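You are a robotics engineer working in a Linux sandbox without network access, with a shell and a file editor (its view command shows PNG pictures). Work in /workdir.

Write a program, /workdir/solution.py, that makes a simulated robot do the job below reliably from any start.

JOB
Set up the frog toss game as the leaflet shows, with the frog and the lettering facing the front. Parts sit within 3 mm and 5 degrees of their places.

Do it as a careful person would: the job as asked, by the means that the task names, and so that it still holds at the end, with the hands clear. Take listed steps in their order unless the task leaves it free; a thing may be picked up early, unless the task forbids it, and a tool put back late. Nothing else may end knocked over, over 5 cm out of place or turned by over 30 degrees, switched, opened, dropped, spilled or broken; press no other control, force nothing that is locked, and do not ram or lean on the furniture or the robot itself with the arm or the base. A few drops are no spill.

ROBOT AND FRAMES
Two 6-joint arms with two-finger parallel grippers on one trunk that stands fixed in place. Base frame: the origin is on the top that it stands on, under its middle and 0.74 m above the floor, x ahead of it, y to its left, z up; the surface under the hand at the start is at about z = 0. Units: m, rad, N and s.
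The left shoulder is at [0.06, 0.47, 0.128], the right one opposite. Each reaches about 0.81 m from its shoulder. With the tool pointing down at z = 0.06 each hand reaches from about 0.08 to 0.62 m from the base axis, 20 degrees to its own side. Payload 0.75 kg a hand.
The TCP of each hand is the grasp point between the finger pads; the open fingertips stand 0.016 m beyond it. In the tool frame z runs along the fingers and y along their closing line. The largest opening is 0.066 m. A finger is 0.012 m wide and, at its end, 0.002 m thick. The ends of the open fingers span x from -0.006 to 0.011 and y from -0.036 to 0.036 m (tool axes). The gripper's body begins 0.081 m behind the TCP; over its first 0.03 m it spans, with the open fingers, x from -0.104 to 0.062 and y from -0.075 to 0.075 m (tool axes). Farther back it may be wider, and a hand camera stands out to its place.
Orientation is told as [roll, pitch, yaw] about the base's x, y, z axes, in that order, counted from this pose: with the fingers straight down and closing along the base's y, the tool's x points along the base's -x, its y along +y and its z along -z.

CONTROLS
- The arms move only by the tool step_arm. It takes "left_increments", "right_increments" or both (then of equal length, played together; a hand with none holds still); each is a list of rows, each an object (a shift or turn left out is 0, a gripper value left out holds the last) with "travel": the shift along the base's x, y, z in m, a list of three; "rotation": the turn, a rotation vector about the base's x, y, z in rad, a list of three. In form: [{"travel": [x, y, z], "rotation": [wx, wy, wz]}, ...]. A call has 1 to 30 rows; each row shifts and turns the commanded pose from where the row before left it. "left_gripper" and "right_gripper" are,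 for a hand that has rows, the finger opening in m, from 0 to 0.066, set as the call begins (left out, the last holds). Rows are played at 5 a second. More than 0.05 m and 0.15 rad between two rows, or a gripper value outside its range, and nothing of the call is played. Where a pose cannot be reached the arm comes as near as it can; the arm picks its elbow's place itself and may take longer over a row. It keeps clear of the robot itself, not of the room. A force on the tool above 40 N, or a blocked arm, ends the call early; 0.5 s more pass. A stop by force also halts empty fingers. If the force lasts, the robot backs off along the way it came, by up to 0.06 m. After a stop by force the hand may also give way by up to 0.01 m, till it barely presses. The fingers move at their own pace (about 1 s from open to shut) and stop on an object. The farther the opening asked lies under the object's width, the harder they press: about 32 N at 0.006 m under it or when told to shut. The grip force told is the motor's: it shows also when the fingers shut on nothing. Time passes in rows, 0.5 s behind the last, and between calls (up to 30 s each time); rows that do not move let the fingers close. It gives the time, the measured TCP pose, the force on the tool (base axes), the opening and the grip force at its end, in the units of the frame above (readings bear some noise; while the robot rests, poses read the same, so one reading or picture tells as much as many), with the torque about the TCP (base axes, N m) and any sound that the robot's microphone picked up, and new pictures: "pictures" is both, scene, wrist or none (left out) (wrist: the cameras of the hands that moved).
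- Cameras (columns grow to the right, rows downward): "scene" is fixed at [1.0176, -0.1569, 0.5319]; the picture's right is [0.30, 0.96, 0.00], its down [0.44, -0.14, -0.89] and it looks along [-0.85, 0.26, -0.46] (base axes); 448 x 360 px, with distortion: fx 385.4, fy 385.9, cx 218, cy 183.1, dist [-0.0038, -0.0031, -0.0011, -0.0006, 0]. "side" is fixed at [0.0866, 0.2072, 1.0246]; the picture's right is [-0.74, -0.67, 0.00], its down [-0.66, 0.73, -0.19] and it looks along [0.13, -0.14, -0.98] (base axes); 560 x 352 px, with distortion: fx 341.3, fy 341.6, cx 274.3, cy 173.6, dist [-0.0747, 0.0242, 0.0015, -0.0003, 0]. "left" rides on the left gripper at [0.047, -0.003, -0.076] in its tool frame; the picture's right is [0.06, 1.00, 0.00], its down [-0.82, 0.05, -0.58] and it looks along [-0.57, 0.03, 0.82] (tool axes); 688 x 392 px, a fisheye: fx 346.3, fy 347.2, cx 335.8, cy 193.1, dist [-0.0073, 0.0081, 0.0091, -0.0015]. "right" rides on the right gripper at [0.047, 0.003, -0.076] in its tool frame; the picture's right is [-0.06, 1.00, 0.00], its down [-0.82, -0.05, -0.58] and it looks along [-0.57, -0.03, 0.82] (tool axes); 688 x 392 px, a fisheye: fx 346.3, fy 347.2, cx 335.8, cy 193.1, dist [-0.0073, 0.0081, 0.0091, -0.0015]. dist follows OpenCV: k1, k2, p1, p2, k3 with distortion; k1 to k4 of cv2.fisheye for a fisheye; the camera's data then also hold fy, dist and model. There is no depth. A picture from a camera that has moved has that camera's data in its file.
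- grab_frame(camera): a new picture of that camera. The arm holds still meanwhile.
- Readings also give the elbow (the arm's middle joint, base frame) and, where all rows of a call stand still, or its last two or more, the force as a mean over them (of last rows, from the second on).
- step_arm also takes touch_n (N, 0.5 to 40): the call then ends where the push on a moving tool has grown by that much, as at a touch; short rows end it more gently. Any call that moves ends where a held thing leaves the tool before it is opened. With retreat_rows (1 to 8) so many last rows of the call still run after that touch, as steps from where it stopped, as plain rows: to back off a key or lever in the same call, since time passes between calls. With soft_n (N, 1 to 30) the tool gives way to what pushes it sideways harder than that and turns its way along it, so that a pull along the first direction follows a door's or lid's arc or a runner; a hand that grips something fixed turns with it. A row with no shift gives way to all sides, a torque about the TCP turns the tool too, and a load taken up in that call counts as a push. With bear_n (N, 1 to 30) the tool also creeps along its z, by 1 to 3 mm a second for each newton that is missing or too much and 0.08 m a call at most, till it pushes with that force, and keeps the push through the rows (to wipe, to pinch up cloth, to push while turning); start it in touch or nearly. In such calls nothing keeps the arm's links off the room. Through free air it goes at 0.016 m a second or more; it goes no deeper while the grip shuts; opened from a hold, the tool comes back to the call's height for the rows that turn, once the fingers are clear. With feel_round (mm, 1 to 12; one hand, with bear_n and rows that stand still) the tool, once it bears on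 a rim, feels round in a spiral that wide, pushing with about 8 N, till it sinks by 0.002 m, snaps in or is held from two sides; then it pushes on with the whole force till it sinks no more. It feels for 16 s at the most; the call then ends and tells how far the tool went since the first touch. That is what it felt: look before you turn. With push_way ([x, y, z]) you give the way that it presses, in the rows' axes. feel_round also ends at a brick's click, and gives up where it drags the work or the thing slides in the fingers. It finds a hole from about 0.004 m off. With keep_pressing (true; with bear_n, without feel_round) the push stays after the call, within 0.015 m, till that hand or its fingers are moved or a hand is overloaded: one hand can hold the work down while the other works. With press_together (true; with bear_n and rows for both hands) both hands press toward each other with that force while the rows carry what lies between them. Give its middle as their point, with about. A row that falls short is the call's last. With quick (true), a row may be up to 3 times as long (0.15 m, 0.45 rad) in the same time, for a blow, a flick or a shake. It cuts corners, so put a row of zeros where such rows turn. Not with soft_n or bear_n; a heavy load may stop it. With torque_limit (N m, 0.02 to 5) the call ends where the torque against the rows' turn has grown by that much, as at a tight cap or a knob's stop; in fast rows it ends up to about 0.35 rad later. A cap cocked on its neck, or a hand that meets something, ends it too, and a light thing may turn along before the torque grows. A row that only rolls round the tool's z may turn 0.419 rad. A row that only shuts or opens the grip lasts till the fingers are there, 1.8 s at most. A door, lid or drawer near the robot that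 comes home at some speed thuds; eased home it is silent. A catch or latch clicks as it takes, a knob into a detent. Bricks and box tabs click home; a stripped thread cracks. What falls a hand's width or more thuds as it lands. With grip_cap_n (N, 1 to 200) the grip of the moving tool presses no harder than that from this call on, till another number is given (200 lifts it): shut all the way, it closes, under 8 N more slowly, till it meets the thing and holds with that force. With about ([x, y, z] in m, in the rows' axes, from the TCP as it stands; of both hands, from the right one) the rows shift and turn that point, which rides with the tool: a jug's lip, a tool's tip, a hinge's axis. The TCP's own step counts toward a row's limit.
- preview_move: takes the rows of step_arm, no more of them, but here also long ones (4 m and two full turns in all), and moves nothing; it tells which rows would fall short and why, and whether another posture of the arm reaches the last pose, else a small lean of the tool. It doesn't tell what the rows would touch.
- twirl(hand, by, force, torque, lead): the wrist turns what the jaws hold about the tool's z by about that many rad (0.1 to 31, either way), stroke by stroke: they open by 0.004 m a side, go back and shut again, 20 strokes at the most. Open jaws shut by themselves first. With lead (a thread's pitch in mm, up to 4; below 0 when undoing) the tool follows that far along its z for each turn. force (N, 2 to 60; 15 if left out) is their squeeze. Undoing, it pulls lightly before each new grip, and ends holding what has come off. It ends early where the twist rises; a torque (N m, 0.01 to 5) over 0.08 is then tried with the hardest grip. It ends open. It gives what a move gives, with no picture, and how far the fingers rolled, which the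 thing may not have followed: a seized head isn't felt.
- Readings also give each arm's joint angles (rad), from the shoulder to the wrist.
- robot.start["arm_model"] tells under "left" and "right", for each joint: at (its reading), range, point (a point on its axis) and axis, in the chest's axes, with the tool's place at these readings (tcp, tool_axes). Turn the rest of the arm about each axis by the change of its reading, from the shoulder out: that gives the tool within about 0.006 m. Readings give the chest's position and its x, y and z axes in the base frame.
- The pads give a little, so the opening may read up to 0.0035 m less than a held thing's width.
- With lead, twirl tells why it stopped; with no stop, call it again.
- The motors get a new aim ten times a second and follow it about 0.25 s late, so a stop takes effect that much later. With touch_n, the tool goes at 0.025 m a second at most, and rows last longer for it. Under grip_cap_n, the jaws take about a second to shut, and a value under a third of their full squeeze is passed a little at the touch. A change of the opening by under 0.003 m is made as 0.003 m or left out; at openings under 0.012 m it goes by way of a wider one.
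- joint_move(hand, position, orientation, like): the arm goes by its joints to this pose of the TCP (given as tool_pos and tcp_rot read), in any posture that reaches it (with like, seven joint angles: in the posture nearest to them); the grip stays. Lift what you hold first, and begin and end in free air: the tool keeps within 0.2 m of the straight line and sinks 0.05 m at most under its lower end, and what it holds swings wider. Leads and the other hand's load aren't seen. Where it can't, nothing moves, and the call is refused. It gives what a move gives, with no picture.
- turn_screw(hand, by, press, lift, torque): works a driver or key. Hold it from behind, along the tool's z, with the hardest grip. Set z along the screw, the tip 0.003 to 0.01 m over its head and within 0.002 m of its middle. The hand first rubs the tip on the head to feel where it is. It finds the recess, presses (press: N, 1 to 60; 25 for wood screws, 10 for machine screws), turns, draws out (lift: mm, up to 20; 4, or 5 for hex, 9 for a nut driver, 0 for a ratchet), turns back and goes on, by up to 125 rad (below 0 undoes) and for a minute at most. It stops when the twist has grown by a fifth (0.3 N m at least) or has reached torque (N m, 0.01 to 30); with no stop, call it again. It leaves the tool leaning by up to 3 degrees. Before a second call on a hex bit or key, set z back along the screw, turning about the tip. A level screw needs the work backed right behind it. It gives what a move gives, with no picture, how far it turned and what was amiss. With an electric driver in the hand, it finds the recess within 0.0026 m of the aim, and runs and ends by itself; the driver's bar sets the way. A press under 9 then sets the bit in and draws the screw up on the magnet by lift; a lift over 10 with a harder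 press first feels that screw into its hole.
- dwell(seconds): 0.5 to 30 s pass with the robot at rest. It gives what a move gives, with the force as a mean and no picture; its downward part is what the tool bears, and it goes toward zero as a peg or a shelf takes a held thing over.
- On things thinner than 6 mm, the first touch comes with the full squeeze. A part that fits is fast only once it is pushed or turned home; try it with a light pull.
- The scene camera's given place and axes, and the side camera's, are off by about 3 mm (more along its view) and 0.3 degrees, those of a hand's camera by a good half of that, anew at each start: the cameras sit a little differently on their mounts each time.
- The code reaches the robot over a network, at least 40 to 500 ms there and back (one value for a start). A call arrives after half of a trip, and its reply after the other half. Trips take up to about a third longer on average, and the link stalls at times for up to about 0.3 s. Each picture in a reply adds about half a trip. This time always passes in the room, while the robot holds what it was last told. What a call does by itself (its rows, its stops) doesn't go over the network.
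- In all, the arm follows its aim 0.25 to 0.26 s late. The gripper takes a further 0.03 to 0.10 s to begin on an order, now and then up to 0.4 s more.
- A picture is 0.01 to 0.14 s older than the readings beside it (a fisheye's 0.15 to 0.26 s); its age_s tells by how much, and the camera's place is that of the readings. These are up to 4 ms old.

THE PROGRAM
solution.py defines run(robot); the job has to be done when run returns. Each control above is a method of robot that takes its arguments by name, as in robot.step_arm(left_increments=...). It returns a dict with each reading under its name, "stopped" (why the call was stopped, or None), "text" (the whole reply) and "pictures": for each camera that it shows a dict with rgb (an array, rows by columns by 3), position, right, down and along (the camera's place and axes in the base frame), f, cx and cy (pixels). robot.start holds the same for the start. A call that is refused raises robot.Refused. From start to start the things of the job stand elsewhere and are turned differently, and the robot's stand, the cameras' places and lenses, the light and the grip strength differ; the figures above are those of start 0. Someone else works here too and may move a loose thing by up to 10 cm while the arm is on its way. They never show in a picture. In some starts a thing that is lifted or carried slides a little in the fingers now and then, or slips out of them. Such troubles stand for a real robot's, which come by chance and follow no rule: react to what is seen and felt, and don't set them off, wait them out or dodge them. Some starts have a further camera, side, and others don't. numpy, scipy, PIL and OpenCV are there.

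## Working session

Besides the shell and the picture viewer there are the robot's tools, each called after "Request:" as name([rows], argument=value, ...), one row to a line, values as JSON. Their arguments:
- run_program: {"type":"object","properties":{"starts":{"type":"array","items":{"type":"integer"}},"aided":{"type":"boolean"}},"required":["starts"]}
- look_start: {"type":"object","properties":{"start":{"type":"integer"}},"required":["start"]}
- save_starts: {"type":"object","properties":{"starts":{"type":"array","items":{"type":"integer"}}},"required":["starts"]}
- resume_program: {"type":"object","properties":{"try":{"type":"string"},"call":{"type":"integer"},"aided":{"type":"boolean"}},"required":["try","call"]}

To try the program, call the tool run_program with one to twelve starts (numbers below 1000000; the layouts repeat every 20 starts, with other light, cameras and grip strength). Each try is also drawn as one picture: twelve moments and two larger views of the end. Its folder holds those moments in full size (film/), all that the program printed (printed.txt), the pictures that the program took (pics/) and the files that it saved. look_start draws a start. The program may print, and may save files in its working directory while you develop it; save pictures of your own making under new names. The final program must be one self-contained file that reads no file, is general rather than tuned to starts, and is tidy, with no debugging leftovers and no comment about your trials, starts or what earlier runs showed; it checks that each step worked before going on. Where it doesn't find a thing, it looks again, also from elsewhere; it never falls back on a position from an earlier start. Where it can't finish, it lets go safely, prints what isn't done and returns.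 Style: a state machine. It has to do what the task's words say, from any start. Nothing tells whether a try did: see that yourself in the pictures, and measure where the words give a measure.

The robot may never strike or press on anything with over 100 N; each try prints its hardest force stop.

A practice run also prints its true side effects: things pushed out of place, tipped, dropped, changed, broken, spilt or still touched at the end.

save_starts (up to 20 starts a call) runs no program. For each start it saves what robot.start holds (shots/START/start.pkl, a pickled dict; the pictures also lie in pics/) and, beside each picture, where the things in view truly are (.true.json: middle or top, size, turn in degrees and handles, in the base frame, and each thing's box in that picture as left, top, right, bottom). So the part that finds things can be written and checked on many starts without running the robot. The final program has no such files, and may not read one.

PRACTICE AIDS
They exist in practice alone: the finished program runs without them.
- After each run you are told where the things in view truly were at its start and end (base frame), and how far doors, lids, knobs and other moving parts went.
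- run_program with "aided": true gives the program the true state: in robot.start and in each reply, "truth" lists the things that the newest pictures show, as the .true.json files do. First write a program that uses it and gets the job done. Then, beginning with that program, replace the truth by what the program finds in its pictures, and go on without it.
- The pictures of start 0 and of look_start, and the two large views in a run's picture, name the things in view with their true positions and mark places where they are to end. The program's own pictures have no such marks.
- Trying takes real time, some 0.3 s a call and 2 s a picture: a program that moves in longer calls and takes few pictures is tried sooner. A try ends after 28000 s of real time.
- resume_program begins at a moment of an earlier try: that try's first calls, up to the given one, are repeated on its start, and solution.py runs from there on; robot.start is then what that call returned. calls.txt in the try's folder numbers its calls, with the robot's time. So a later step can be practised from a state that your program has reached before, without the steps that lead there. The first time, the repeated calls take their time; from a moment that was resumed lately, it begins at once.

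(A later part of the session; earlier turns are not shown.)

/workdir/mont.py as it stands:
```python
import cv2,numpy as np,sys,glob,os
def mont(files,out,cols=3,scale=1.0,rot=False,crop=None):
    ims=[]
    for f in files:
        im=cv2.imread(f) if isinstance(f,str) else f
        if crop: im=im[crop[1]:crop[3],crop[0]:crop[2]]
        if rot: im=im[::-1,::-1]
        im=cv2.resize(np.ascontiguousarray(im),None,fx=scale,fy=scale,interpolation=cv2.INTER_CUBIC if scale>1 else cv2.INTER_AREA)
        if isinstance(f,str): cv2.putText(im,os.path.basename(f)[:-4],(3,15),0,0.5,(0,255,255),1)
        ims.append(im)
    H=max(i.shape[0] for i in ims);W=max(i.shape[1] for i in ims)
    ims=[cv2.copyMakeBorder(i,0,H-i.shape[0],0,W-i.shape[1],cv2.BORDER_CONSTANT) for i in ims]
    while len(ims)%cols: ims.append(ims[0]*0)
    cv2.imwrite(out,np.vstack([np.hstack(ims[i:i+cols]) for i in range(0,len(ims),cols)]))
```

```bash
cd /workdir && cat src/arm.py src/room.py src/rig.py
```

```text
# ---------------------------------------------------------------- the arms

WIDE = 0.066


class Trouble(Exception):
    """A step did not work; the state machine decides how to go on."""


class Arm:
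    """One arm: its readings, its calibration, and what it was last told."""

    LOW = np.array([-2.6, -1.6, 0.47, -2.2, 0.3, -2.9])
    HIGH = np.array([2.6, 1.1, 2.9, 2.2, 2.08, 2.9])
    LEVER = np.array([0.5, 0.5, 0.4, 0.2, 0.25, 0.12])
    # A joint comes to rest off its aim: by sag per N m of weight, and by friction against its motion.
    SAG = np.array([0, 3.2, 2.3, 12, 8, 0]) / 1000
    FRICTION = np.array([5.5, 2.2, 4.5, 3, 2.7, 5]) / 1000
    FRICTION_UNDER_LOAD = np.array([0, 1.8, 1.2, 0, 0, 0]) / 1000

    def __init__(self, side, start):
        self.side = side
        self.signs = np.array([-1, 1, 1, -1, 1, -1]) if side == "left" else np.ones(6)
        self.shoulder = np.add(start["chest position"], start["arm_model"][side]["point"][1])
        self.offset, self.trim, self.way = np.zeros(6), np.zeros(6), np.zeros(6)
        self.load, self.grasp = None, None
        self.read(start)
        self.lose_aim()
        picture = start["pictures"][side]
        self.lens = Lens(picture)
        self.mount = inv(self.told(start)) @ camera_pose(picture)
        self._blinds = {}

    def told(self, reply):
        turn = Rotation.from_euler("xyz", reply[self.side + "_tcp_rot"]).as_matrix()
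        return pose(reply[self.side + "_tool_pos"], turn @ TOOL_DOWN)

    def read(self, reply):
        joints = np.delete(reply[self.side + "_joint angles"], 2) * self.signs
        solved = inverse(self.shoulder, self.told(reply))
        self.reading = (joints + solved) / 2 if np.abs(joints - solved).max() < 0.01 else joints
        self.opening = reply[self.side + "_opening"]
        self.force = np.array(reply[self.side + "_wrist_force"])

    def lose_aim(self):
        """After a stop the controller takes the measured pose as its aim."""
        self.aim, self.goal, self.aim_known = self.reading.copy(), self.q, False

    @property
    def q(self):
        return self.reading + self.offset

    @property
    def tool(self):
        return self.at(self.q)

    def at(self, q):
        return forward(self.shoulder, q)[0]

    def solve(self, T):
        return inverse(self.shoulder, T)

    def slack(self, q):
        """How far joint angles are from a limit or a singular posture, in rad; below 0 they won't do."""
        wrist = forward(np.zeros(3), q)[1][..., 3, :2]
        return np.minimum(np.minimum(q - self.LOW, self.HIGH - q).min(-1), 5 * (norm(wrist) - 0.11))

    def aim_for(self, q, way):
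        """What to command so that the joints, each moving the given way, come to rest at q."""
        weight = gravity(q)
        friction = self.FRICTION + self.FRICTION_UNDER_LOAD * np.abs(weight)
        return q - self.offset + self.trim - self.SAG * weight + friction * way

    def rows(self, path):
        """Rows of step_arm that take the joints through a path."""
        rows, here = [], self.q
        for q in path:
            step = q - here
            self.way = np.where(np.abs(step) > 2e-5, np.clip(step / 0.0015, -1, 1), self.way)
            aim = self.aim_for(q, self.way)
            change = twist(self.at(aim), self.at(self.aim))
            n = int(max(norm(change[:3]) / 0.046, norm(change[3:]) / 0.14)) + 1
            rows += [{"travel": (change[:3] / n).tolist(), "rotation": (change[3:] / n).tolist()}] * n
            self.aim, self.goal, here = aim, q, q
        return rows

    def link_points(self, q):
        """Points along the middle of the forearm and the outer half of the upper arm."""
        points = forward(self.shoulder, q)[1]
        shoulder, elbow, wrist = (points[..., k, None, :] for k in (1, 2, 3))
        t = np.linspace(0, 1, 8)[:, None]
        return np.concatenate([elbow + (shoulder - elbow) * t / 2, elbow + (wrist - elbow) * t * 1.08], -2)

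    def solids(self, q=None, opening=None):
        """The arm as bodies with their poses."""
        T, points, _ = forward(self.shoulder, self.q if q is None else q)
        solids = {self.side + " hand": (hand_body(round(1000 * (self.opening if opening is None else opening))), T)}
        for name, body, a, b in (("upper arm", UPPER_ARM, points[1], points[2]), ("forearm", FORE_ARM, points[2], points[3])):
            solids[f"{self.side} {name}"] = body, pose(a, np.stack([*across(b - a), unit(b - a)], 1))
        return solids

    def blind(self, opening=None):
        """The pixels of this hand's camera that its own fingers cover, or the picture's rim if opening is below 0."""
        key = round(1000 * (self.opening if opening is None else opening))
        if key not in self._blinds:
            mask = np.ones((self.lens.height, self.lens.width), np.uint8)
            mask[1:-1, 1:-1] = 0
            for _, corners in finger_hulls(key / 1000) if key >= 0 else ():
                edges = np.vstack([np.linspace(a, b, 6) for a, b in combinations(corners, 2)])
                uv = self.lens.pixels(apply(inv(self.mount), edges))
                cv2.fillConvexPoly(mask, cv2.convexHull(uv.round().astype(np.int32)), 1)
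            self._blinds[key] = cv2.dilate(mask, np.ones((7, 7), np.uint8)) > 0
        return self._blinds[key]

    def find_mount(self, pictures):
        """Learn how the camera sits on the hand from where the open fingers show in its pictures."""
        lifted, found = pose(UP), []
        fingers = Body(finger_hulls(self.opening))
        for rgb in pictures:
            view = View(rgb, self.lens, lifted @ self.mount, self.blind(-1))
            view.doubt = spread(0.0017, 0.003)
            result = fit(fingers, lifted, spread(1e-5, 1e-5), [view], reaches=(16, 10, 6, 4, 4))
            if result.good():
                found.append(twist(result.cameras[0], view.camera))
        if found:
            change = np.median(found, axis=0)
            self.mount, self._blinds = moved(self.mount, change[:3], change[3:]), {}


def timed(arm, corners, pace):
    """A path through joint-space corners cut into rows, easing in and out; pace is a row's length in m."""
    corners = np.array(corners)
    Q = np.vstack([np.linspace(a, b, 12, endpoint=False) for a, b in zip(corners, corners[1:])] + [corners[-1]])
    T = arm.at(Q)
    steps = np.maximum(norm(np.diff(T[:, :3, 3], axis=0)), 0.3 * angle(T[1:], T[:-1]))
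    steps = np.maximum(steps, 0.2 * np.abs(np.diff(Q, axis=0)).max(1))
    length = np.r_[0, np.cumsum(steps + 1e-9)]
    n = int(length[-1] / pace) + 3
    speed = np.minimum(np.minimum(np.arange(n) + 1, n - np.arange(n)), 3)
    marks = np.cumsum(speed) / speed.sum() * length[-1]
    return np.stack([np.interp(marks, length, Q[:, k]) for k in range(6)], 1)


# ---------------------------------------------------------------- the room, and ways through it

class Thing:
    """Something on the desk. A part also has a place on the table, and turns that leave it looking the same."""

    def __init__(self, name, body, place=None, twins=()):
        self.name, self.body, self.place = name, body, place
        self.twins = [np.eye(4)] + [pose(R=R) for R in twins]
        self.paint = body.paints[0]
        self.T = None
        self.doubt = spread(0.003, 0.03)

    @property
    def points(self):
        return self.body.skin(0.007 if self.body.radius < 0.08 else 0.016)

    @property
    def centre(self):
        return apply(self.T, self.body.middle)


def gaps(P, solids, desk=True, reach=0.06):
    """For each set of points in P (sets, points, 3): how near it comes to the solids, at most reach."""
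    gap = np.minimum(P[..., 2].min(1), reach) if desk else np.full(len(P), reach)
    middle = (P.min(1) + P.max(1)) / 2
    radius = norm(P.max(1) - middle)
    for body, T in solids:
        back = inv(T)
        centre = apply(back, middle)
        sets = np.flatnonzero(norm(centre - centre.clip(body.low, body.high)) < radius + reach)
        local = P[sets] @ back[:3, :3].T + back[:3, 3]
        near = np.all((local > body.low - reach) & (local < body.high + reach), -1)
        if near.any():
            d = np.full(near.shape, reach)
            d[near] = body.distance(local[near])
            gap[sets] = np.minimum(gap[sets], d.min(1))
    return gap


class Room:
    """What is known to stand where, and which postures and ways of the arms are free."""

    def __init__(self, arms, things):
        self.arms = arms
        self.things = {thing.name: thing for thing in things}
        self.fixed = {"pole": (POLE, pose()), **{arm.side + " base": (ARM_BASE, pose(arm.shoulder)) for arm in arms}}
        self.random = np.random.default_rng(0)

    def other(self, arm):
        return self.arms[arm is self.arms[0]]

    def solids(self, skip=()):
        known = {t.name: (t.body, t.T) for t in self.things.values() if t.T is not None and t not in skip}
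        return {**self.fixed, **known}

    def obstacles(self, arm, skip=(), alone=False):
        """What an arm must keep off; alone leaves out the other arm and its load, which can make way."""
        other = self.other(arm)
        solids = self.solids((*skip, arm.load, other.load if alone else None))
        return list(solids.values()) + ([] if alone else list(other.solids().values()))

    def gap(self, arm, Q, opening=None, skip=(), alone=False, loaded=True):
        """How near the arm, with what it holds, comes to anything at each of the postures Q."""
        Q = np.atleast_2d(Q)
        points = hand_points(arm.opening if opening is None else opening)
        if loaded and arm.load:
            points = np.vstack([points, apply(inv(arm.grasp), arm.load.points)])
        obstacles = self.obstacles(arm, skip, alone)
        hand = gaps(apply(arm.at(Q), points), obstacles)
        links = gaps(arm.link_points(Q), [s for s in obstacles if s is not self.fixed[arm.side + " base"]], reach=0.1)
        return np.minimum(hand, links - 0.04)

    def route(self, arm, goal, margin=0.025):
        """Joint-space corners of a free way to a posture, or None."""
        ends = np.array([arm.goal, goal])
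        tools = arm.at(ends)
        end_gaps = self.gap(arm, ends)
        if end_gaps[1] < 0.002:
            return None

        def free(Q):
            away = norm(arm.at(Q)[:, None, :3, 3] - tools[:, :3, 3])
            needed = np.minimum(margin, (end_gaps - 0.002 + 0.2 * away).min(1))
            return (self.gap(arm, Q) >= needed) & (arm.slack(Q) > min(0, arm.slack(ends).min()) - 0.02)

        def clear(a, b):
            n = int(np.abs((b - a) * arm.LEVER).sum() / 0.02) + 3
            Q = np.linspace(a, b, n)[1:-1]
            return free(Q[::3]).all() and free(np.delete(Q, np.s_[::3], 0) if n > 3 else Q).all()

        if clear(*ends):
            return list(ends)
        stops = [moved(T, lift * way) for T in tools for way in (UP, -T[:3, 2]) for lift in (0.04, 0.08, 0.14)]
        mixes = ends[0] + (ends[1] - ends[0]) * self.random.uniform(0, 1, (70, 6))
        raised = moved(arm.at(mixes), self.random.uniform((-0.08, -0.08, 0), (0.05, 0.08, 0.2), (70, 3)))
        nodes = arm.solve(np.concatenate([stops, raised]))
        nodes = nodes[arm.slack(nodes) > 0]
        nodes = np.vstack([ends, nodes[free(nodes)]]) if len(nodes) else ends
        cost = norm((nodes[:, None] - nodes) * arm.LEVER) + 0.02
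        cost[0, 1] = cost[1, 0] = np.inf
        checked = set()
        for _ in range(120):
            lengths, before = dijkstra(cost, indices=1, return_predecessors=True)
            if not np.isfinite(lengths[0]):
                break
            way = [0]
            while way[-1] != 1:
                way.append(before[way[-1]])
            for i, j in zip(way, way[1:]):
                if (i, j) not in checked and not clear(nodes[i], nodes[j]):
                    cost[i, j] = cost[j, i] = np.inf
                    break
                checked |= {(i, j), (j, i)}
            else:
                return list(nodes[way])
        return None

    def viewpoints(self, arm, points, distances, liking, skip=(), alone=False, count=6, dip=0.35):
        """Postures from which the open hand's camera sees the points, the best first.

        liking rates the directions from the points to the camera. The points are aimed at dip rad off the fingers' line.
        """
        centre = points.mean(0)
        far, turn, rise, spin = grid(distances, np.arange(16) * np.pi / 8, np.radians([20, 32, 45, 58, 72, 86]),
                                     np.arange(12) * np.pi / 6)
        R = Rz(turn) @ Ry(rise - np.pi / 2) @ Rz(spin) @ TOOL_DOWN
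        toward = -R[:, :, 2]
        R = R @ Ry(dip)
        T = pose(centre + toward * far[:, None] - R @ arm.mount[:3, 3], R)
        Q = arm.solve(T)
        score = (liking(toward) - 0.25 * norm((Q - arm.goal) * arm.LEVER) - 1.5 * (far - min(distances))
                 - 0.5 * np.maximum(0.15 - arm.slack(Q), 0))
        order = np.argsort(-score)
        order = order[(arm.slack(Q[order]) > 0.02) & (T[order, 2, 3] > 0.06)]
        view = View(None, arm.lens, None, arm.blind(WIDE))
        view.room = dict(enumerate(self.obstacles(arm, skip, alone)))
        rated = []
        for batch in np.array_split(order, len(order) // 60 + 1):
            if len(batch) == 0 or len(rated) >= count and sorted(rated)[-count][0] > score[batch[0]]:
                break
            for k in batch[self.gap(arm, Q[batch], WIDE, alone=alone) > 0.022]:
                view.camera = T[k] @ arm.mount
                seen = view.sees(points).mean()
                if seen > 0.3:
                    rated.append((score[k] + 2.5 * (seen - 1), k))
        return [Q[k] for _, k in sorted(rated, reverse=True)[:count]]


# ---------------------------------------------------------------- moving and looking

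class Rig:
    """Drives the arms and takes pictures, and keeps the room up to date."""

    def __init__(self, robot, things):
        self.robot = robot
        self.arms = [Arm(side, robot.start) for side in ("left", "right")]
        self.room = Room(self.arms, things)

    def read(self, reply):
        for arm in self.arms:
            arm.read(reply)
            if arm.load:
                arm.load.T = arm.tool @ inv(arm.grasp)

    def view(self, arm, rgb):
        """A picture of a hand's camera, taken as the arms now stand."""
        view = View(rgb, arm.lens, arm.tool @ arm.mount, arm.blind())
        view.arm, view.readings = arm, [a.reading for a in self.arms]
        view.robot = self.room.other(arm).solids()
        view.room = {**self.room.solids(), **view.robot}
        return view

    def take_aim(self, arm):
        """Make the controller's aim known again; the hand has to be in free air."""
        aim = arm.aim_for(arm.q, 0)
        T = arm.at(aim)
        try:
            self.read(self.robot.joint_move(
                hand=arm.side, position=T[:3, 3].tolist(), like=np.insert(aim * arm.signs, 2, 0).tolist(),
                orientation=Rotation.from_matrix(T[:3, :3] @ TOOL_DOWN).as_euler("xyz").tolist()))
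            arm.aim = aim
        except self.robot.Refused:
            pass
        arm.aim_known = True

    def drive(self, paths, grips=None, rest=0, look=False, **options):
        """Play joint paths {arm: postures}, set openings {arm: m}; with look, return each moved hand's view."""
        rows = {arm: arm.rows(path) for arm, path in paths.items()}
        n = max(1, max(map(len, rows.values())) + rest + 2 * look)
        rows = {arm: r + [{}] * (n - len(r)) for arm, r in rows.items()}
        calls = np.array_split(np.arange(n), (n + 29) // 30)
        for call in calls:
            order = {arm.side + "_increments": [r[k] for k in call] for arm, r in rows.items()}
            order.update({arm.side + "_gripper": float(opening) for arm, opening in (grips or {}).items()})
            if look and call is calls[-1]:
                order["pictures"] = "wrist"
            reply = self.robot.step_arm(**order, **options)
            self.read(reply)
            if reply["stopped"] or "out of reach" in reply["text"]:
                for arm in paths:
                    arm.lose_aim()
                raise Trouble(reply["stopped"] or "a pose was out of reach")
        return [self.view(arm, reply["pictures"][arm.side]["rgb"]) for arm in paths] if look else None

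    def look(self, arm):
        return self.view(arm, self.robot.grab_frame(camera=arm.side)["pictures"][arm.side]["rgb"])

    def rest_posture(self, arm):
        side = np.sign(arm.shoulder[1])
        return arm.solve(pose((0.25, 0.4 * side, 0.3), Rz(-0.3 * side) @ TOOL_DOWN))

    def path(self, arm, goal):
        """Rows' postures of a free way to a goal; an empty other hand makes way if it has to."""
        corners = self.room.route(arm, goal)
        other = self.room.other(arm)
        if corners is None and not other.load and norm(other.goal - self.rest_posture(other)) > 0.01:
            way_out = self.room.route(other, self.rest_posture(other))
            if way_out is not None:
                self.drive({other: timed(other, way_out, 0.04)})
                corners = self.room.route(arm, goal)
        if corners is None:
            corners = self.room.route(arm, goal, margin=0.012)
        if corners is None:
            raise Trouble(f"no free way for the {arm.side} hand")
        return timed(arm, corners, 0.03 if arm.load else 0.04)

    def go(self, arm, goal, opening=None, look=False):
        """Travel through free air; the fingers go to an opening on the way."""
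        if not arm.aim_known and self.room.gap(arm, arm.q)[0] > 0.02:
            self.take_aim(arm)
        was = arm.opening
        arm.opening = max(was, opening or 0)
        try:
            path = self.path(arm, goal)
        finally:
            arm.opening = was
        arm.trim *= 0.5
        views = self.drive({arm: path}, None if opening is None else {arm: opening}, look=look)
        return views[0] if look else None

    def park(self, arm):
        if norm(arm.goal - self.rest_posture(arm)) > 0.01:
            self.go(arm, self.rest_posture(arm))

    def line(self, arm, T, pace=0.008, **options):
        """Move the tool straight to a pose."""
        start = arm.at(arm.goal)
        change = twist(T, start)
        n = int(max(norm(change[:3]), 0.2 * norm(change[3:])) / pace) + 1
        path = arm.solve(between(start, T, np.arange(1, n + 1) / n))
        if arm.slack(path).min() < -0.09 or np.abs(np.diff([arm.goal, *path], axis=0)).max() > 0.4:
            raise Trouble(f"the {arm.side} hand can't move straight there")
        return self.drive({arm: path}, **options)

    def settle(self, arm, T, tolerance, point=(0, 0, 0), tries=6):
        """Nudge the joints until a point of the tool is within a tolerance of where pose T puts it."""
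        q = arm.solve(T)
        for attempt in range(tries + 1):
            miss = max(norm(apply(T, point) - apply(arm.tool, point)), 0.08 * angle(T, arm.tool))
            if miss < tolerance or attempt == tries:
                return miss
            arm.trim += 0.6 * np.clip(arm.goal - arm.q, -0.02, 0.02) * np.abs(arm.way)
            self.drive({arm: [q]})
```

```bash
cd /workdir && cat mt.py && cat a2.py && cat d1.py d2.py d4.py && ls runs shots && ls runs/007_start0 | head
```

```text
# offline model tools
import glob,json,os
exec(''.join(open('/workdir/src/'+f+'.py').read() for f in ('kin','cam','body','fit','x_base')))
from mont import mont
np.set_printoptions(precision=2,suppress=True,linewidth=200)
def loadpic(f):
    p=json.load(open(f[:-4]+'.json'));p['rgb']=cv2.imread(f)[:,:,::-1].copy();return p
def border(l):
    b=np.zeros((l.height,l.width),bool);b[:2]=b[-2:]=b[:,:2]=b[:,-2:]=True;return b
def draw(v,things,scale=2,centre=None,size=200,gamma=1,rot=True,creases=True,cam=None):
    im=(255*(np.clip(v.rgb,0,255)[:,:,::-1]/255)**gamma).astype(np.uint8);im=cv2.resize(im,None,fx=scale,fy=scale,interpolation=cv2.INTER_CUBIC)
    old=v.camera
    if cam is not None: v.camera=cam
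    for t in things:
        b,T=t[:2];name=t[2] if len(t)>2 else None
        P,n,paint=expected_edges(v,b,T,name,creases)
        for u,p in zip((v.pixels(apply(T,P))+.5)*scale-.5,paint): cv2.circle(im,(int(u[0]*16),int(u[1]*16)),12,(255,255,0) if p==PLAIN else (255,0,255),-1,cv2.LINE_AA,4)
    if centre is not None:
        u=(v.pixels(np.array(centre,float))*scale).astype(int);h=int(size*scale//2);im=cv2.copyMakeBorder(im,h,h,h,h,cv2.BORDER_CONSTANT)
        u=np.clip(u,0,[im.shape[1]-2*h,im.shape[0]-2*h]);im=im[u[1]:u[1]+2*h,u[0]:u[0]+2*h]
    v.camera=old
    return np.ascontiguousarray(im[::-1,::-1]) if rot else im
def provenance(body,P):
    """linear maps from the shape's numbers to each point"""
    out=[]
    segs=[(k,i,j) for k,(_,c) in enumerate(body.hulls) for i,j in combinations(range(len(c)),2)]
    A=np.array([body.hulls[k][1][i] for k,i,j in segs]);B=np.array([body.hulls[k][1][j] for k,i,j in segs]);D=B-A
    off=np.cumsum([0]+[len(c) for _,c in body.hulls]);nv=off[-1]
    Wt=np.zeros((len(P),nv+4*len(body.blobs)))
    t=np.clip(np.einsum('nsk,sk->ns',P[:,None]-A,D)/(np.sum(D*D,1)+1e-18),0,1);d=np.linalg.norm(A+t[...,None]*D-P[:,None],axis=2);s=d.argmin(1)
    for n in range(len(P)):
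        if d[n,s[n]]<2e-6:
            k,i,j=segs[s[n]];Wt[n,off[k]+i]=1-t[n,s[n]];Wt[n,off[k]+j]=t[n,s[n]]
        elif body.blobs:
            S=[np.linalg.solve(M,P[n]-c) for _,c,M in body.blobs];k=np.argmin([abs(np.linalg.norm(x)-1) for x in S]);Wt[n,nv+4*k]=1;Wt[n,nv+4*k+1:nv+4*k+4]=S[k]
    return Wt
def numbers(h,b=()): return np.vstack([np.array(c) for _,c in h]+[np.vstack([c,np.array(M).T]) for _,c,M in b])
def fit_shape(spec,p,sig,groups,reaches=(8,5,3,3,3),step=0.002,name=None):
    """groups: list of dict(T,doubt,views[,arg]); spec(p,arg)->(hulls,blobs)"""
    p0=dict(p);p=dict(p);keys=[k for k in p if sig.get(k,sig.get('*',2))>0];S=np.array([sig.get(k,sig.get('*',2)) for k in keys],float)
    for reach in reaches:
        Hs=np.diag(1/S**2);bs=-np.array([p[k]-p0[k] for k in keys])/S**2;shares=[];cache={}
        for g in groups:
            arg=g.get('arg')
            if arg not in cache:
                sp=spec(p,arg);N0=numbers(*sp);cache[arg]=(Body(*sp,step=step),np.array([(numbers(*spec({**p,k:p[k]+1e-3},arg))-N0)/1e-3 for k in keys]))
            body,dN=cache[arg];g['body']=body
            F=fit(body,g['T'],g['doubt'],g['views'],g.get('name',name),(reach,reach));g['fit']=F;shares.append(F.share)
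            if not g.get('fixed'): g['T']=F.T
            n=6+6*len(g['views']);H=np.zeros((n+len(keys),)*2);b=np.zeros(n+len(keys))
            for k,(C,A,B) in enumerate(zip([g['doubt']]+[v.doubt for v in g['views']],[F.T]+F.cameras,[g['T']]+[v.camera for v in g['views']])):
                I=np.linalg.inv(C);H[6*k:6*k+6,6*k:6*k+6]=I;b[6*k:6*k+6]=-I@twist(A,B)
            for k,v in enumerate(g['views'],1):
                old=v.camera;v.camera=F.cameras[k-1]
                P,nr,paint=expected_edges(v,body,F.T,g.get('name',name),reach<=3)
                if len(P):
                    W=apply(F.T,P);uv=v.pixels(W);miss,w=find_edges(v,uv,nr,paint,reach)
                    G=np.stack([np.sum((v.pixels(W+1e-5*e)-uv)*nr,1)/1e-5 for e in np.eye(3)],1)
                    Js=np.einsum('knc,nc->nk',provenance(body,P)@dN,G@F.T[:3,:3])
                    J=np.hstack([G,np.cross(W-F.T[:3,3],G),-G,-np.cross(W-v.camera[:3,3],G),Js]);w=w*np.where(paint==PLAIN,.5,1)/(1+(miss/(reach/3))**2)/(0.3*reach)**2*min(1,150/len(P))
                    at=np.r_[0:6,6*k:6*k+6,n:n+len(keys)];H[np.ix_(at,at)]+=J.T@(J*w[:,None]);b[at]+=J.T@(w*miss)
                v.camera=old
            X=np.linalg.solve(H[:n,:n],np.c_[H[:n,n:],b[:n]]);Hs+=H[n:,n:]-H[n:,:n]@X[:,:-1];bs+=b[n:]-H[n:,:n]@X[:,-1]
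        d=np.linalg.solve(Hs,bs)
        for k,x in zip(keys,d):p[k]+=x
    print('share',np.round(shares,2)[:14],np.mean(shares).round(2))
    sd=np.sqrt(np.diag(np.linalg.inv(Hs)))
    print(', '.join('%s=%.2f%s'%(k,p[k],'?' if s>0.3*S[i] else '') for i,(k,s) in enumerate(zip(keys,sd))))
    return p
def mount0(h):
    s=1 if h=='right' else -1
    R=np.array([[-0.0593*s,-0.8166,-0.5742],[0.9982,-0.0486*s,-0.0342*s],[0,-0.5752,0.818]]);u,_,v=np.linalg.svd(R)
    return pose((0.047,0.003*s,-0.076),u@v)
exec(''.join(open('/workdir/src/'+f+'.py').read() for f in ('shapes','arm','room','rig')))
import pickle
def blind_of(l,mount,opening,grow=5):
    b=border(l).astype(np.uint8)
    for _,c in finger_hulls(opening):
        P=Body([(0,c)]).skin(0.004);uv=l.pixels(apply(inv(mount),P))
        cv2.fillConvexPoly(b,cv2.convexHull(uv.round().astype(np.int32)),1)
    return cv2.dilate(b,np.ones((2*grow+1,)*2,np.uint8))>0
def fit_mount(pic,h,o):
    l=Lens(pic);v=View(pic['rgb'],l,moved(mount0(h),(0,0,1)),border(l));v.doubt=spread(0.0017,0.003)
    F=fit(Body(finger_hulls(o)),pose((0,0,1)),spread(1e-5,1e-5),[v],None,(16,10,6,4,4))
    return moved(F.cameras[0],(0,0,-1)),F
def calibrate(pics,h,G,mount):
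    """pics with nominal camera poses; G true table top pose. returns function nominal cam -> true cam"""
    import a2
    l=Lens(pics[0]);bl=blind_of(l,mount,0.066);obs=[]
    for p in pics:
        g=cv2.GaussianBlur(a2.feat(p['rgb']),(0,0),0.8);T=a2.coarse(g,~bl,l,inv(camera_pose(p))@G)
        v=View(p['rgb'],l,G@inv(T),bl);v.doubt=spread(0.01,0.03);F=fit(TABLE,G,spread(1e-5,1e-5),[v])
        if F.good(): obs.append((inverse(SH[h],camera_pose(p)@inv(mount0(h))),F.cameras[0],F.covariance[6:,6:]))
        else: print('bad',F.share)
    def cam(x,q): return forward(SH[h],q+x[:6])[0]@mount@pose(x[6:9],rot(x[9:12]))
    def res(x): return np.r_[np.concatenate([np.linalg.cholesky(np.linalg.inv(C+spread(.0005,.002))).T@twist(cam(x,q),flat(*x[12:15])@T) for q,T,C in obs]),x[:6]/.1,x[6:9]/.001,x[9:12]/.003,x[12:15]/[.002,.002,.005]]
    r=least_squares(res,np.zeros(15));print(h,(r.x*1e3).round(1),'rms',np.sqrt(np.mean(r.fun**2)).round(2))
    return lambda p:inv(flat(*r.x[12:15]))@cam(r.x,inverse(SH[h],camera_pose(p)@inv(mount0(h))))
def true_pose(t,z=None):
    c=np.array(t['centre'],float)
    if z is not None:c[2]=z
    return pose(c,Rz(np.radians(t['yaw'])))
from xb import *
from mont import *
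from scipy.optimize import least_squares
import sys
np.set_printoptions(precision=4,suppress=True,linewidth=200)
# params
P0=dict(sq_y=0.045,sq=0.0145,rb_x=0.075,rb_y=0.045,rb_r=0.019,f_y=-0.05,rf_x=0.08,rf_r=0.019,rc_r=0.019,st_x=0.029,st_w=0.0065,st_l=0.013,h_d=0.0245,h_w=0.0065,h_l=0.013,
 b_x=0.075,b_y=0.106,b_l=0.031,b_w=0.009,s_x=0.127,s_y1=0.06,s_y2=-0.065,s_l=0.025,s_w=0.009,W=0.28,D=0.24)
def shapes(p):
    R=[(0,p['sq_y'],p['sq'],p['sq'])];C=[(0,p['f_y'],p['rc_r'])]
    for s in (-1,1):
        R+=[(s*p['st_x'],p['f_y'],p['st_w'],p['st_l']),(s*(p['rf_x']-p['h_d']),p['f_y'],p['h_w'],p['h_l']),(s*(p['rf_x']+p['h_d']),p['f_y'],p['h_w'],p['h_l']),
            (s*p['b_x'],p['b_y'],p['b_l'],p['b_w']),(s*p['s_x'],p['s_y1'],p['s_w'],p['s_l']),(s*p['s_x'],p['s_y2'],p['s_w'],p['s_l'])]
        C+=[(s*p['rb_x'],p['rb_y'],p['rb_r']),(s*p['rf_x'],p['f_y'],p['rf_r'])]
    return R,C
def edges(p):
    R,C=shapes(p);P=[];N=[]
    def rect(x,y,w,l,sg,n):
        for t in np.linspace(-.32,.32,n) if sg<0 else np.linspace(-.48,.48,n):
            for s in (-1,1):
                P.append((x+s*w/2,y+t*l,0));N.append((s*sg,0,0));P.append((x+t*w,y+s*l/2,0));N.append((0,s*sg,0))
    for r in R: rect(*r,-1,5)
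    for x,y,r in C:
        for a in np.arange(32)*np.pi/16: P.append((x+r*np.cos(a),y+r*np.sin(a),0));N.append((-np.cos(a),-np.sin(a),0))
    k=len(P)
    rect(0,0,p['W'],p['D'],1,40)
    return np.array(P),np.array(N,float),np.arange(len(P))>=k
def feat(rgb):
    f=rgb.astype(np.float32);return f[...,1]-0.75*f[...,0]-0.25*f[...,2]
def templ(res):
    R,C=shapes(P0);w,h=int(0.3/res),int(0.26/res);X,Y=np.meshgrid((np.arange(w)-(w-1)/2)*res,(np.arange(h)-(h-1)/2)*res)
    t=np.where((abs(X)<.14)&(abs(Y)<.12),1.,0)
    for x,y,a,b in R: t[(abs(X-x)<a/2)&(abs(Y-y)<b/2)]=0
    for x,y,r in C: t[np.hypot(X-x,Y-y)<r]=0
    return t.astype(np.float32)
def hp(a): return cv2.GaussianBlur(a,(0,0),1.2)-cv2.GaussianBlur(a,(0,0),6)
def coarse(g,ok,l,T):
    res=0.002;t=hp(templ(res));best=(-1e9,)
    X,Y=np.meshgrid((np.arange(190)-94.5)*res,(np.arange(170)-84.5)*res)
    for a in np.radians(np.arange(-6,7,2)):
      for z in (-.012,0,.012):
        Q=T@flat(0,0,a,z);uv=l.pixels(apply(Q,np.stack([X,Y,0*X],-1)))
        v=sample(ok.astype(np.float32),uv)*((uv[...,0]>0)&(uv[...,0]<l.width)&(uv[...,1]>0)&(uv[...,1]<l.height))
        im=sample(g,uv);v=v.astype(np.float32)
        b=lambda s:cv2.GaussianBlur(im*v,(0,0),s)/(cv2.GaussianBlur(v,(0,0),s)+1e-3)
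        m=cv2.matchTemplate((b(1.2)-b(6))*v,t,cv2.TM_CCORR);_,s,_,(i,j)=cv2.minMaxLoc(m)
        if s>best[0]:best=(s,Q@pose(((i-20)*res,(j-20)*res,0)))
    return best[1]
def measure(g,ok,l,T,P,N,outer,rng):
    Q=apply(T,P);uv=l.pixels(Q);tg=l.pixels(apply(T,P+1e-4*np.cross(N,UP)))-uv;n=unit(tg[:,::-1]*[1,-1])
    n*=np.sign(np.sum(n*(l.pixels(apply(T,P+1e-4*N))-uv),1))[:,None]
    s=np.arange(-rng-1,rng+1.01,0.5);pts=uv[:,None]+s[None,:,None]*n[:,None]
    v=sample(g,pts);good=(sample(ok.astype(np.float32),pts).min(1)>.99)&(pts.min((1,2))>2)&(pts[...,0].max(1)<l.width-3)&(pts[...,1].max(1)<l.height-3)
    good&=~(outer&(np.sum((N@T[:3,:3].T)*Q,1)<0))
    d=v[:,:-2]-v[:,2:];i=np.clip(d.argmax(1),1,d.shape[1]-2);k=np.arange(len(P));a,b,c=d[k,i-1],d[k,i],d[k,i+1]
    off=s[i+1]+0.25*np.clip((a-c)/np.minimum(a-2*b+c,-1e-6),-2,2);good&=b>3
    return good,n,uv+n*off[:,None]
def tw(T,x): return T@pose(x[:3],rot(x[3:]))
def fit(g,ok,l,T,p):
    P,N,outer=edges(p)
    for rng in (12,8,5,3,3):
        good,n,m=measure(g,ok,l,T,P,N,outer,rng)
        f=lambda x:np.sum((l.pixels(apply(tw(T,x),P[good]))-m[good])*n[good],1)
        r=least_squares(f,np.zeros(6),loss='cauchy',f_scale=rng/6,x_scale=1e-3);T=tw(T,r.x)
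    return T,good,n,m,r.fun
if __name__=='__main__':
    data=[]
    for st in (0,1,3):
        L=pickle.load(open(f'runs/003_start{st}/log.pkl','rb'))
        tb=truth(L[1],'game table')[0];G=flat(*tb['centre'][:2],np.radians(tb['yaw']),0.062)
        for h in ('right','left'):
            cal=[d for d in L if d['tag']=='cal' and d['hand']==h]
            mx=np.percentile([d['pictures'][h]['rgb'].max(2) for d in cal],75,axis=0)
            ok=cv2.erode(cv2.morphologyEx((mx>85).astype(np.uint8),cv2.MORPH_OPEN,np.ones((9,9))),np.ones((9,9)))>0
            for d in cal:
                p=d['pictures'][h];l=Lens(p);g=cv2.GaussianBlur(feat(p['rgb']),(0,0),0.8)
                T=coarse(g,ok,l,inv(camera_pose(p))@G);T,good,n,m,r=fit(g,ok,l,T,P0)
                data.append(dict(st=st,h=h,d=d,l=l,g=g,ok=ok,T=T,G=G,med=np.median(abs(r)),n=good.sum()))
    print(np.round([x['med'] for x in data],2))
    p=dict(P0);keys=[k for k in p if k!='W']
    for it in range(3):
        P,N,outer=edges(p);dP=[(edges({**p,k:p[k]+1e-4})[0]-P)/1e-4 for k in keys]
        H=np.zeros((len(keys)+5,)*2);b=np.zeros(len(keys)+5);meds=[]
        for x in data:
            T,good,n,m,r=fit(x['g'],x['ok'],x['l'],x['T'],p);x['T']=T;l=x['l'];x['med']=np.median(abs(r));meds.append(x['med'])
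            if x['med']>.8: continue
            f=lambda T,P:np.sum((l.pixels(apply(T,P[good]))-m[good])*n[good],1)
            r=f(T,P);A=np.array([(f(tw(T,e*1e-5),P)-r)/1e-5 for e in np.eye(6)]).T
            uv=m[good]-l.c;nn=n[good];rad=np.sum(uv*nn,1)
            B=np.array([(f(T,P+e*1e-5)-r)/1e-5 for e in dP]+[np.ones(len(r)),rad,nn[:,0],nn[:,1],rad*np.sum(uv**2,1)/346**2]).T
            w=1/np.sqrt(1+(r/.5)**2);A*=w[:,None];B*=w[:,None];r=r*w
            B-=A@np.linalg.lstsq(A,B,rcond=None)[0];H+=B.T@B;b+=B.T@r
        s=-np.linalg.solve(H,b)
        for k,v in zip(keys,s):p[k]+=v
        print(np.median(meds),s[-5:],{k:round(float(v)*1e3,2) for k,v in p.items()})
    pickle.dump([{k:v for k,v in x.items() if k in('st','h','T','G','med','n')}|dict(q=rdq(x['d'],x['h']),tool=rdT(x['d'],x['h']),cmd=x['d']['cmd'],cam=camera_pose(x['d']['pictures'][x['h']]),F=x['d'][x['h']+'_wrist_force']) for x in data],open('v/cal.pkl','wb'))
from mt import *
# builds calibrated views for modelling -> v/views.pkl
out={}
def table_of(tr): return true_pose([t for t in tr if t['name']=='game table'][0],0.062)
def mk(p,f,mount,o=0.066):
    l=Lens(p);return dict(rgb=p['rgb'],lens=l,camera=f(p),blind=blind_of(l,mount,o))
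L=pickle.load(open('runs/005_start10/log.pkl','rb'));tr=L[1]['truth'];p0=loadpic('runs/005_start10/pics/000_right.png')
m,F=fit_mount(p0,'right',0.0659);print(twist(m,mount0('right'))*1e3,F.share)
f=calibrate([d['pictures']['right'] for d in L if d['tag']=='cal'],'right',table_of(tr),m)
out[10]=dict(truth=tr,views=[(d['tag'],mk(d['pictures']['right'],f,m)) for d in L if d['pictures']])
fs=sorted(glob.glob('runs/005_start9/pics/*_right.png'));P=[loadpic(x) for x in fs]
tr=json.load(open(glob.glob('shots/9/pics/*scene*.true.json')[0]));print(type(tr));tr=tr if isinstance(tr,list) else tr['things']
m,F=fit_mount(P[0],'right',0.0659);print(twist(m,mount0('right'))*1e3,F.share)
f=calibrate(P[1:9],'right',table_of(tr),m)
out[9]=dict(truth=tr,views=[('x',mk(p,f,m)) for p in P[1:]])
pickle.dump(out,open('v/views.pkl','wb'))
from mt import *
import sys
V=pickle.load(open('v/views.pkl','rb'))
def tr(s,name,k=0): return [t for t in V[s]['truth'] if t['name']==name][k]
def near(s,c,dist=0.21,ang=0.45):
    o=[]
    for tag,d in V[s]['views']:
        p=apply(inv(d['camera']),c);v=View(d['rgb'],d['lens'],d['camera'],d['blind'])
        if np.linalg.norm(p)<dist and v.shows(v.pixels(np.array(c,float))) and np.arccos(p[2]/np.linalg.norm(p))<ang: o.append(v)
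    return o
if __name__=='__main__':
    s=int(sys.argv[1]);name=sys.argv[2];t=tr(s,name);print(t);c=np.array(t['centre'])
    vs=near(s,c);print(len(vs))
    mont([draw(v,[],scale=1.8,centre=c,size=190,gamma=float(sys.argv[3])) for v in vs[:12]],'v/a.png',cols=4)
from d2 import *
def alltruth(s):
    o={}
    for f in glob.glob(f'shots/{s}/pics/*.true.json'):
        for t in json.load(open(f))['things']: o[(t['name'],tuple(t['centre']))]=t
    return list(o.values())
if __name__=='__main__':
  for s in range(20):
    T=alltruth(s);g=lambda n:[t for t in T if t['name']==n]
    out=f'{s:2d}'
    for b,ns in (('target board',('hoop','brass frog','mill stand','mill wheel')),('wall board',('side wall','back wall'))):
        if not g(b): continue
        B=inv(true_pose(g(b)[0],0));out+=' |%d'%g(b)[0]['yaw']
        for n in ns:
            for t in g(n): out+=' %s(%d,%d,%d;%d)'%(n.split()[-1][:2],*(apply(B,t['centre'])*1e3).round(),np.degrees(wrap(np.radians(t['yaw']-g(b)[0]['yaw']))))
    print(out)
  ims=[]
  for s,k in ((10,9),(10,38),(10,30),(10,44)):
    d=V[s]['views'][k][1];ims.append(draw(View(d['rgb'],d['lens'],d['camera'],d['blind']),[],scale=1,gamma=.8))
  for t,d in V[0]['views']:
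    if t=='wallheld' and len(ims)<6 and d['left'][2,3]>.2 : ims.append(draw(View(d['rgb'],d['lens'],d['camera'],d['blind']),[],scale=1,gamma=.8))
  mont(ims,'v/a.png',cols=2)
runs:
002_start0
003_start0
003_start1
003_start3
004_start0
005_start10
005_start9
006_start9
007_start0
008_start0
009_start0
010_start21
010_start42

shots:
0
1
10
11
12
13
14
15
16
17
18
19
2
3
4
5
6
7
8
9
calls.txt
film
film.png
log.pkl
pics
printed.txt
solution.py
```

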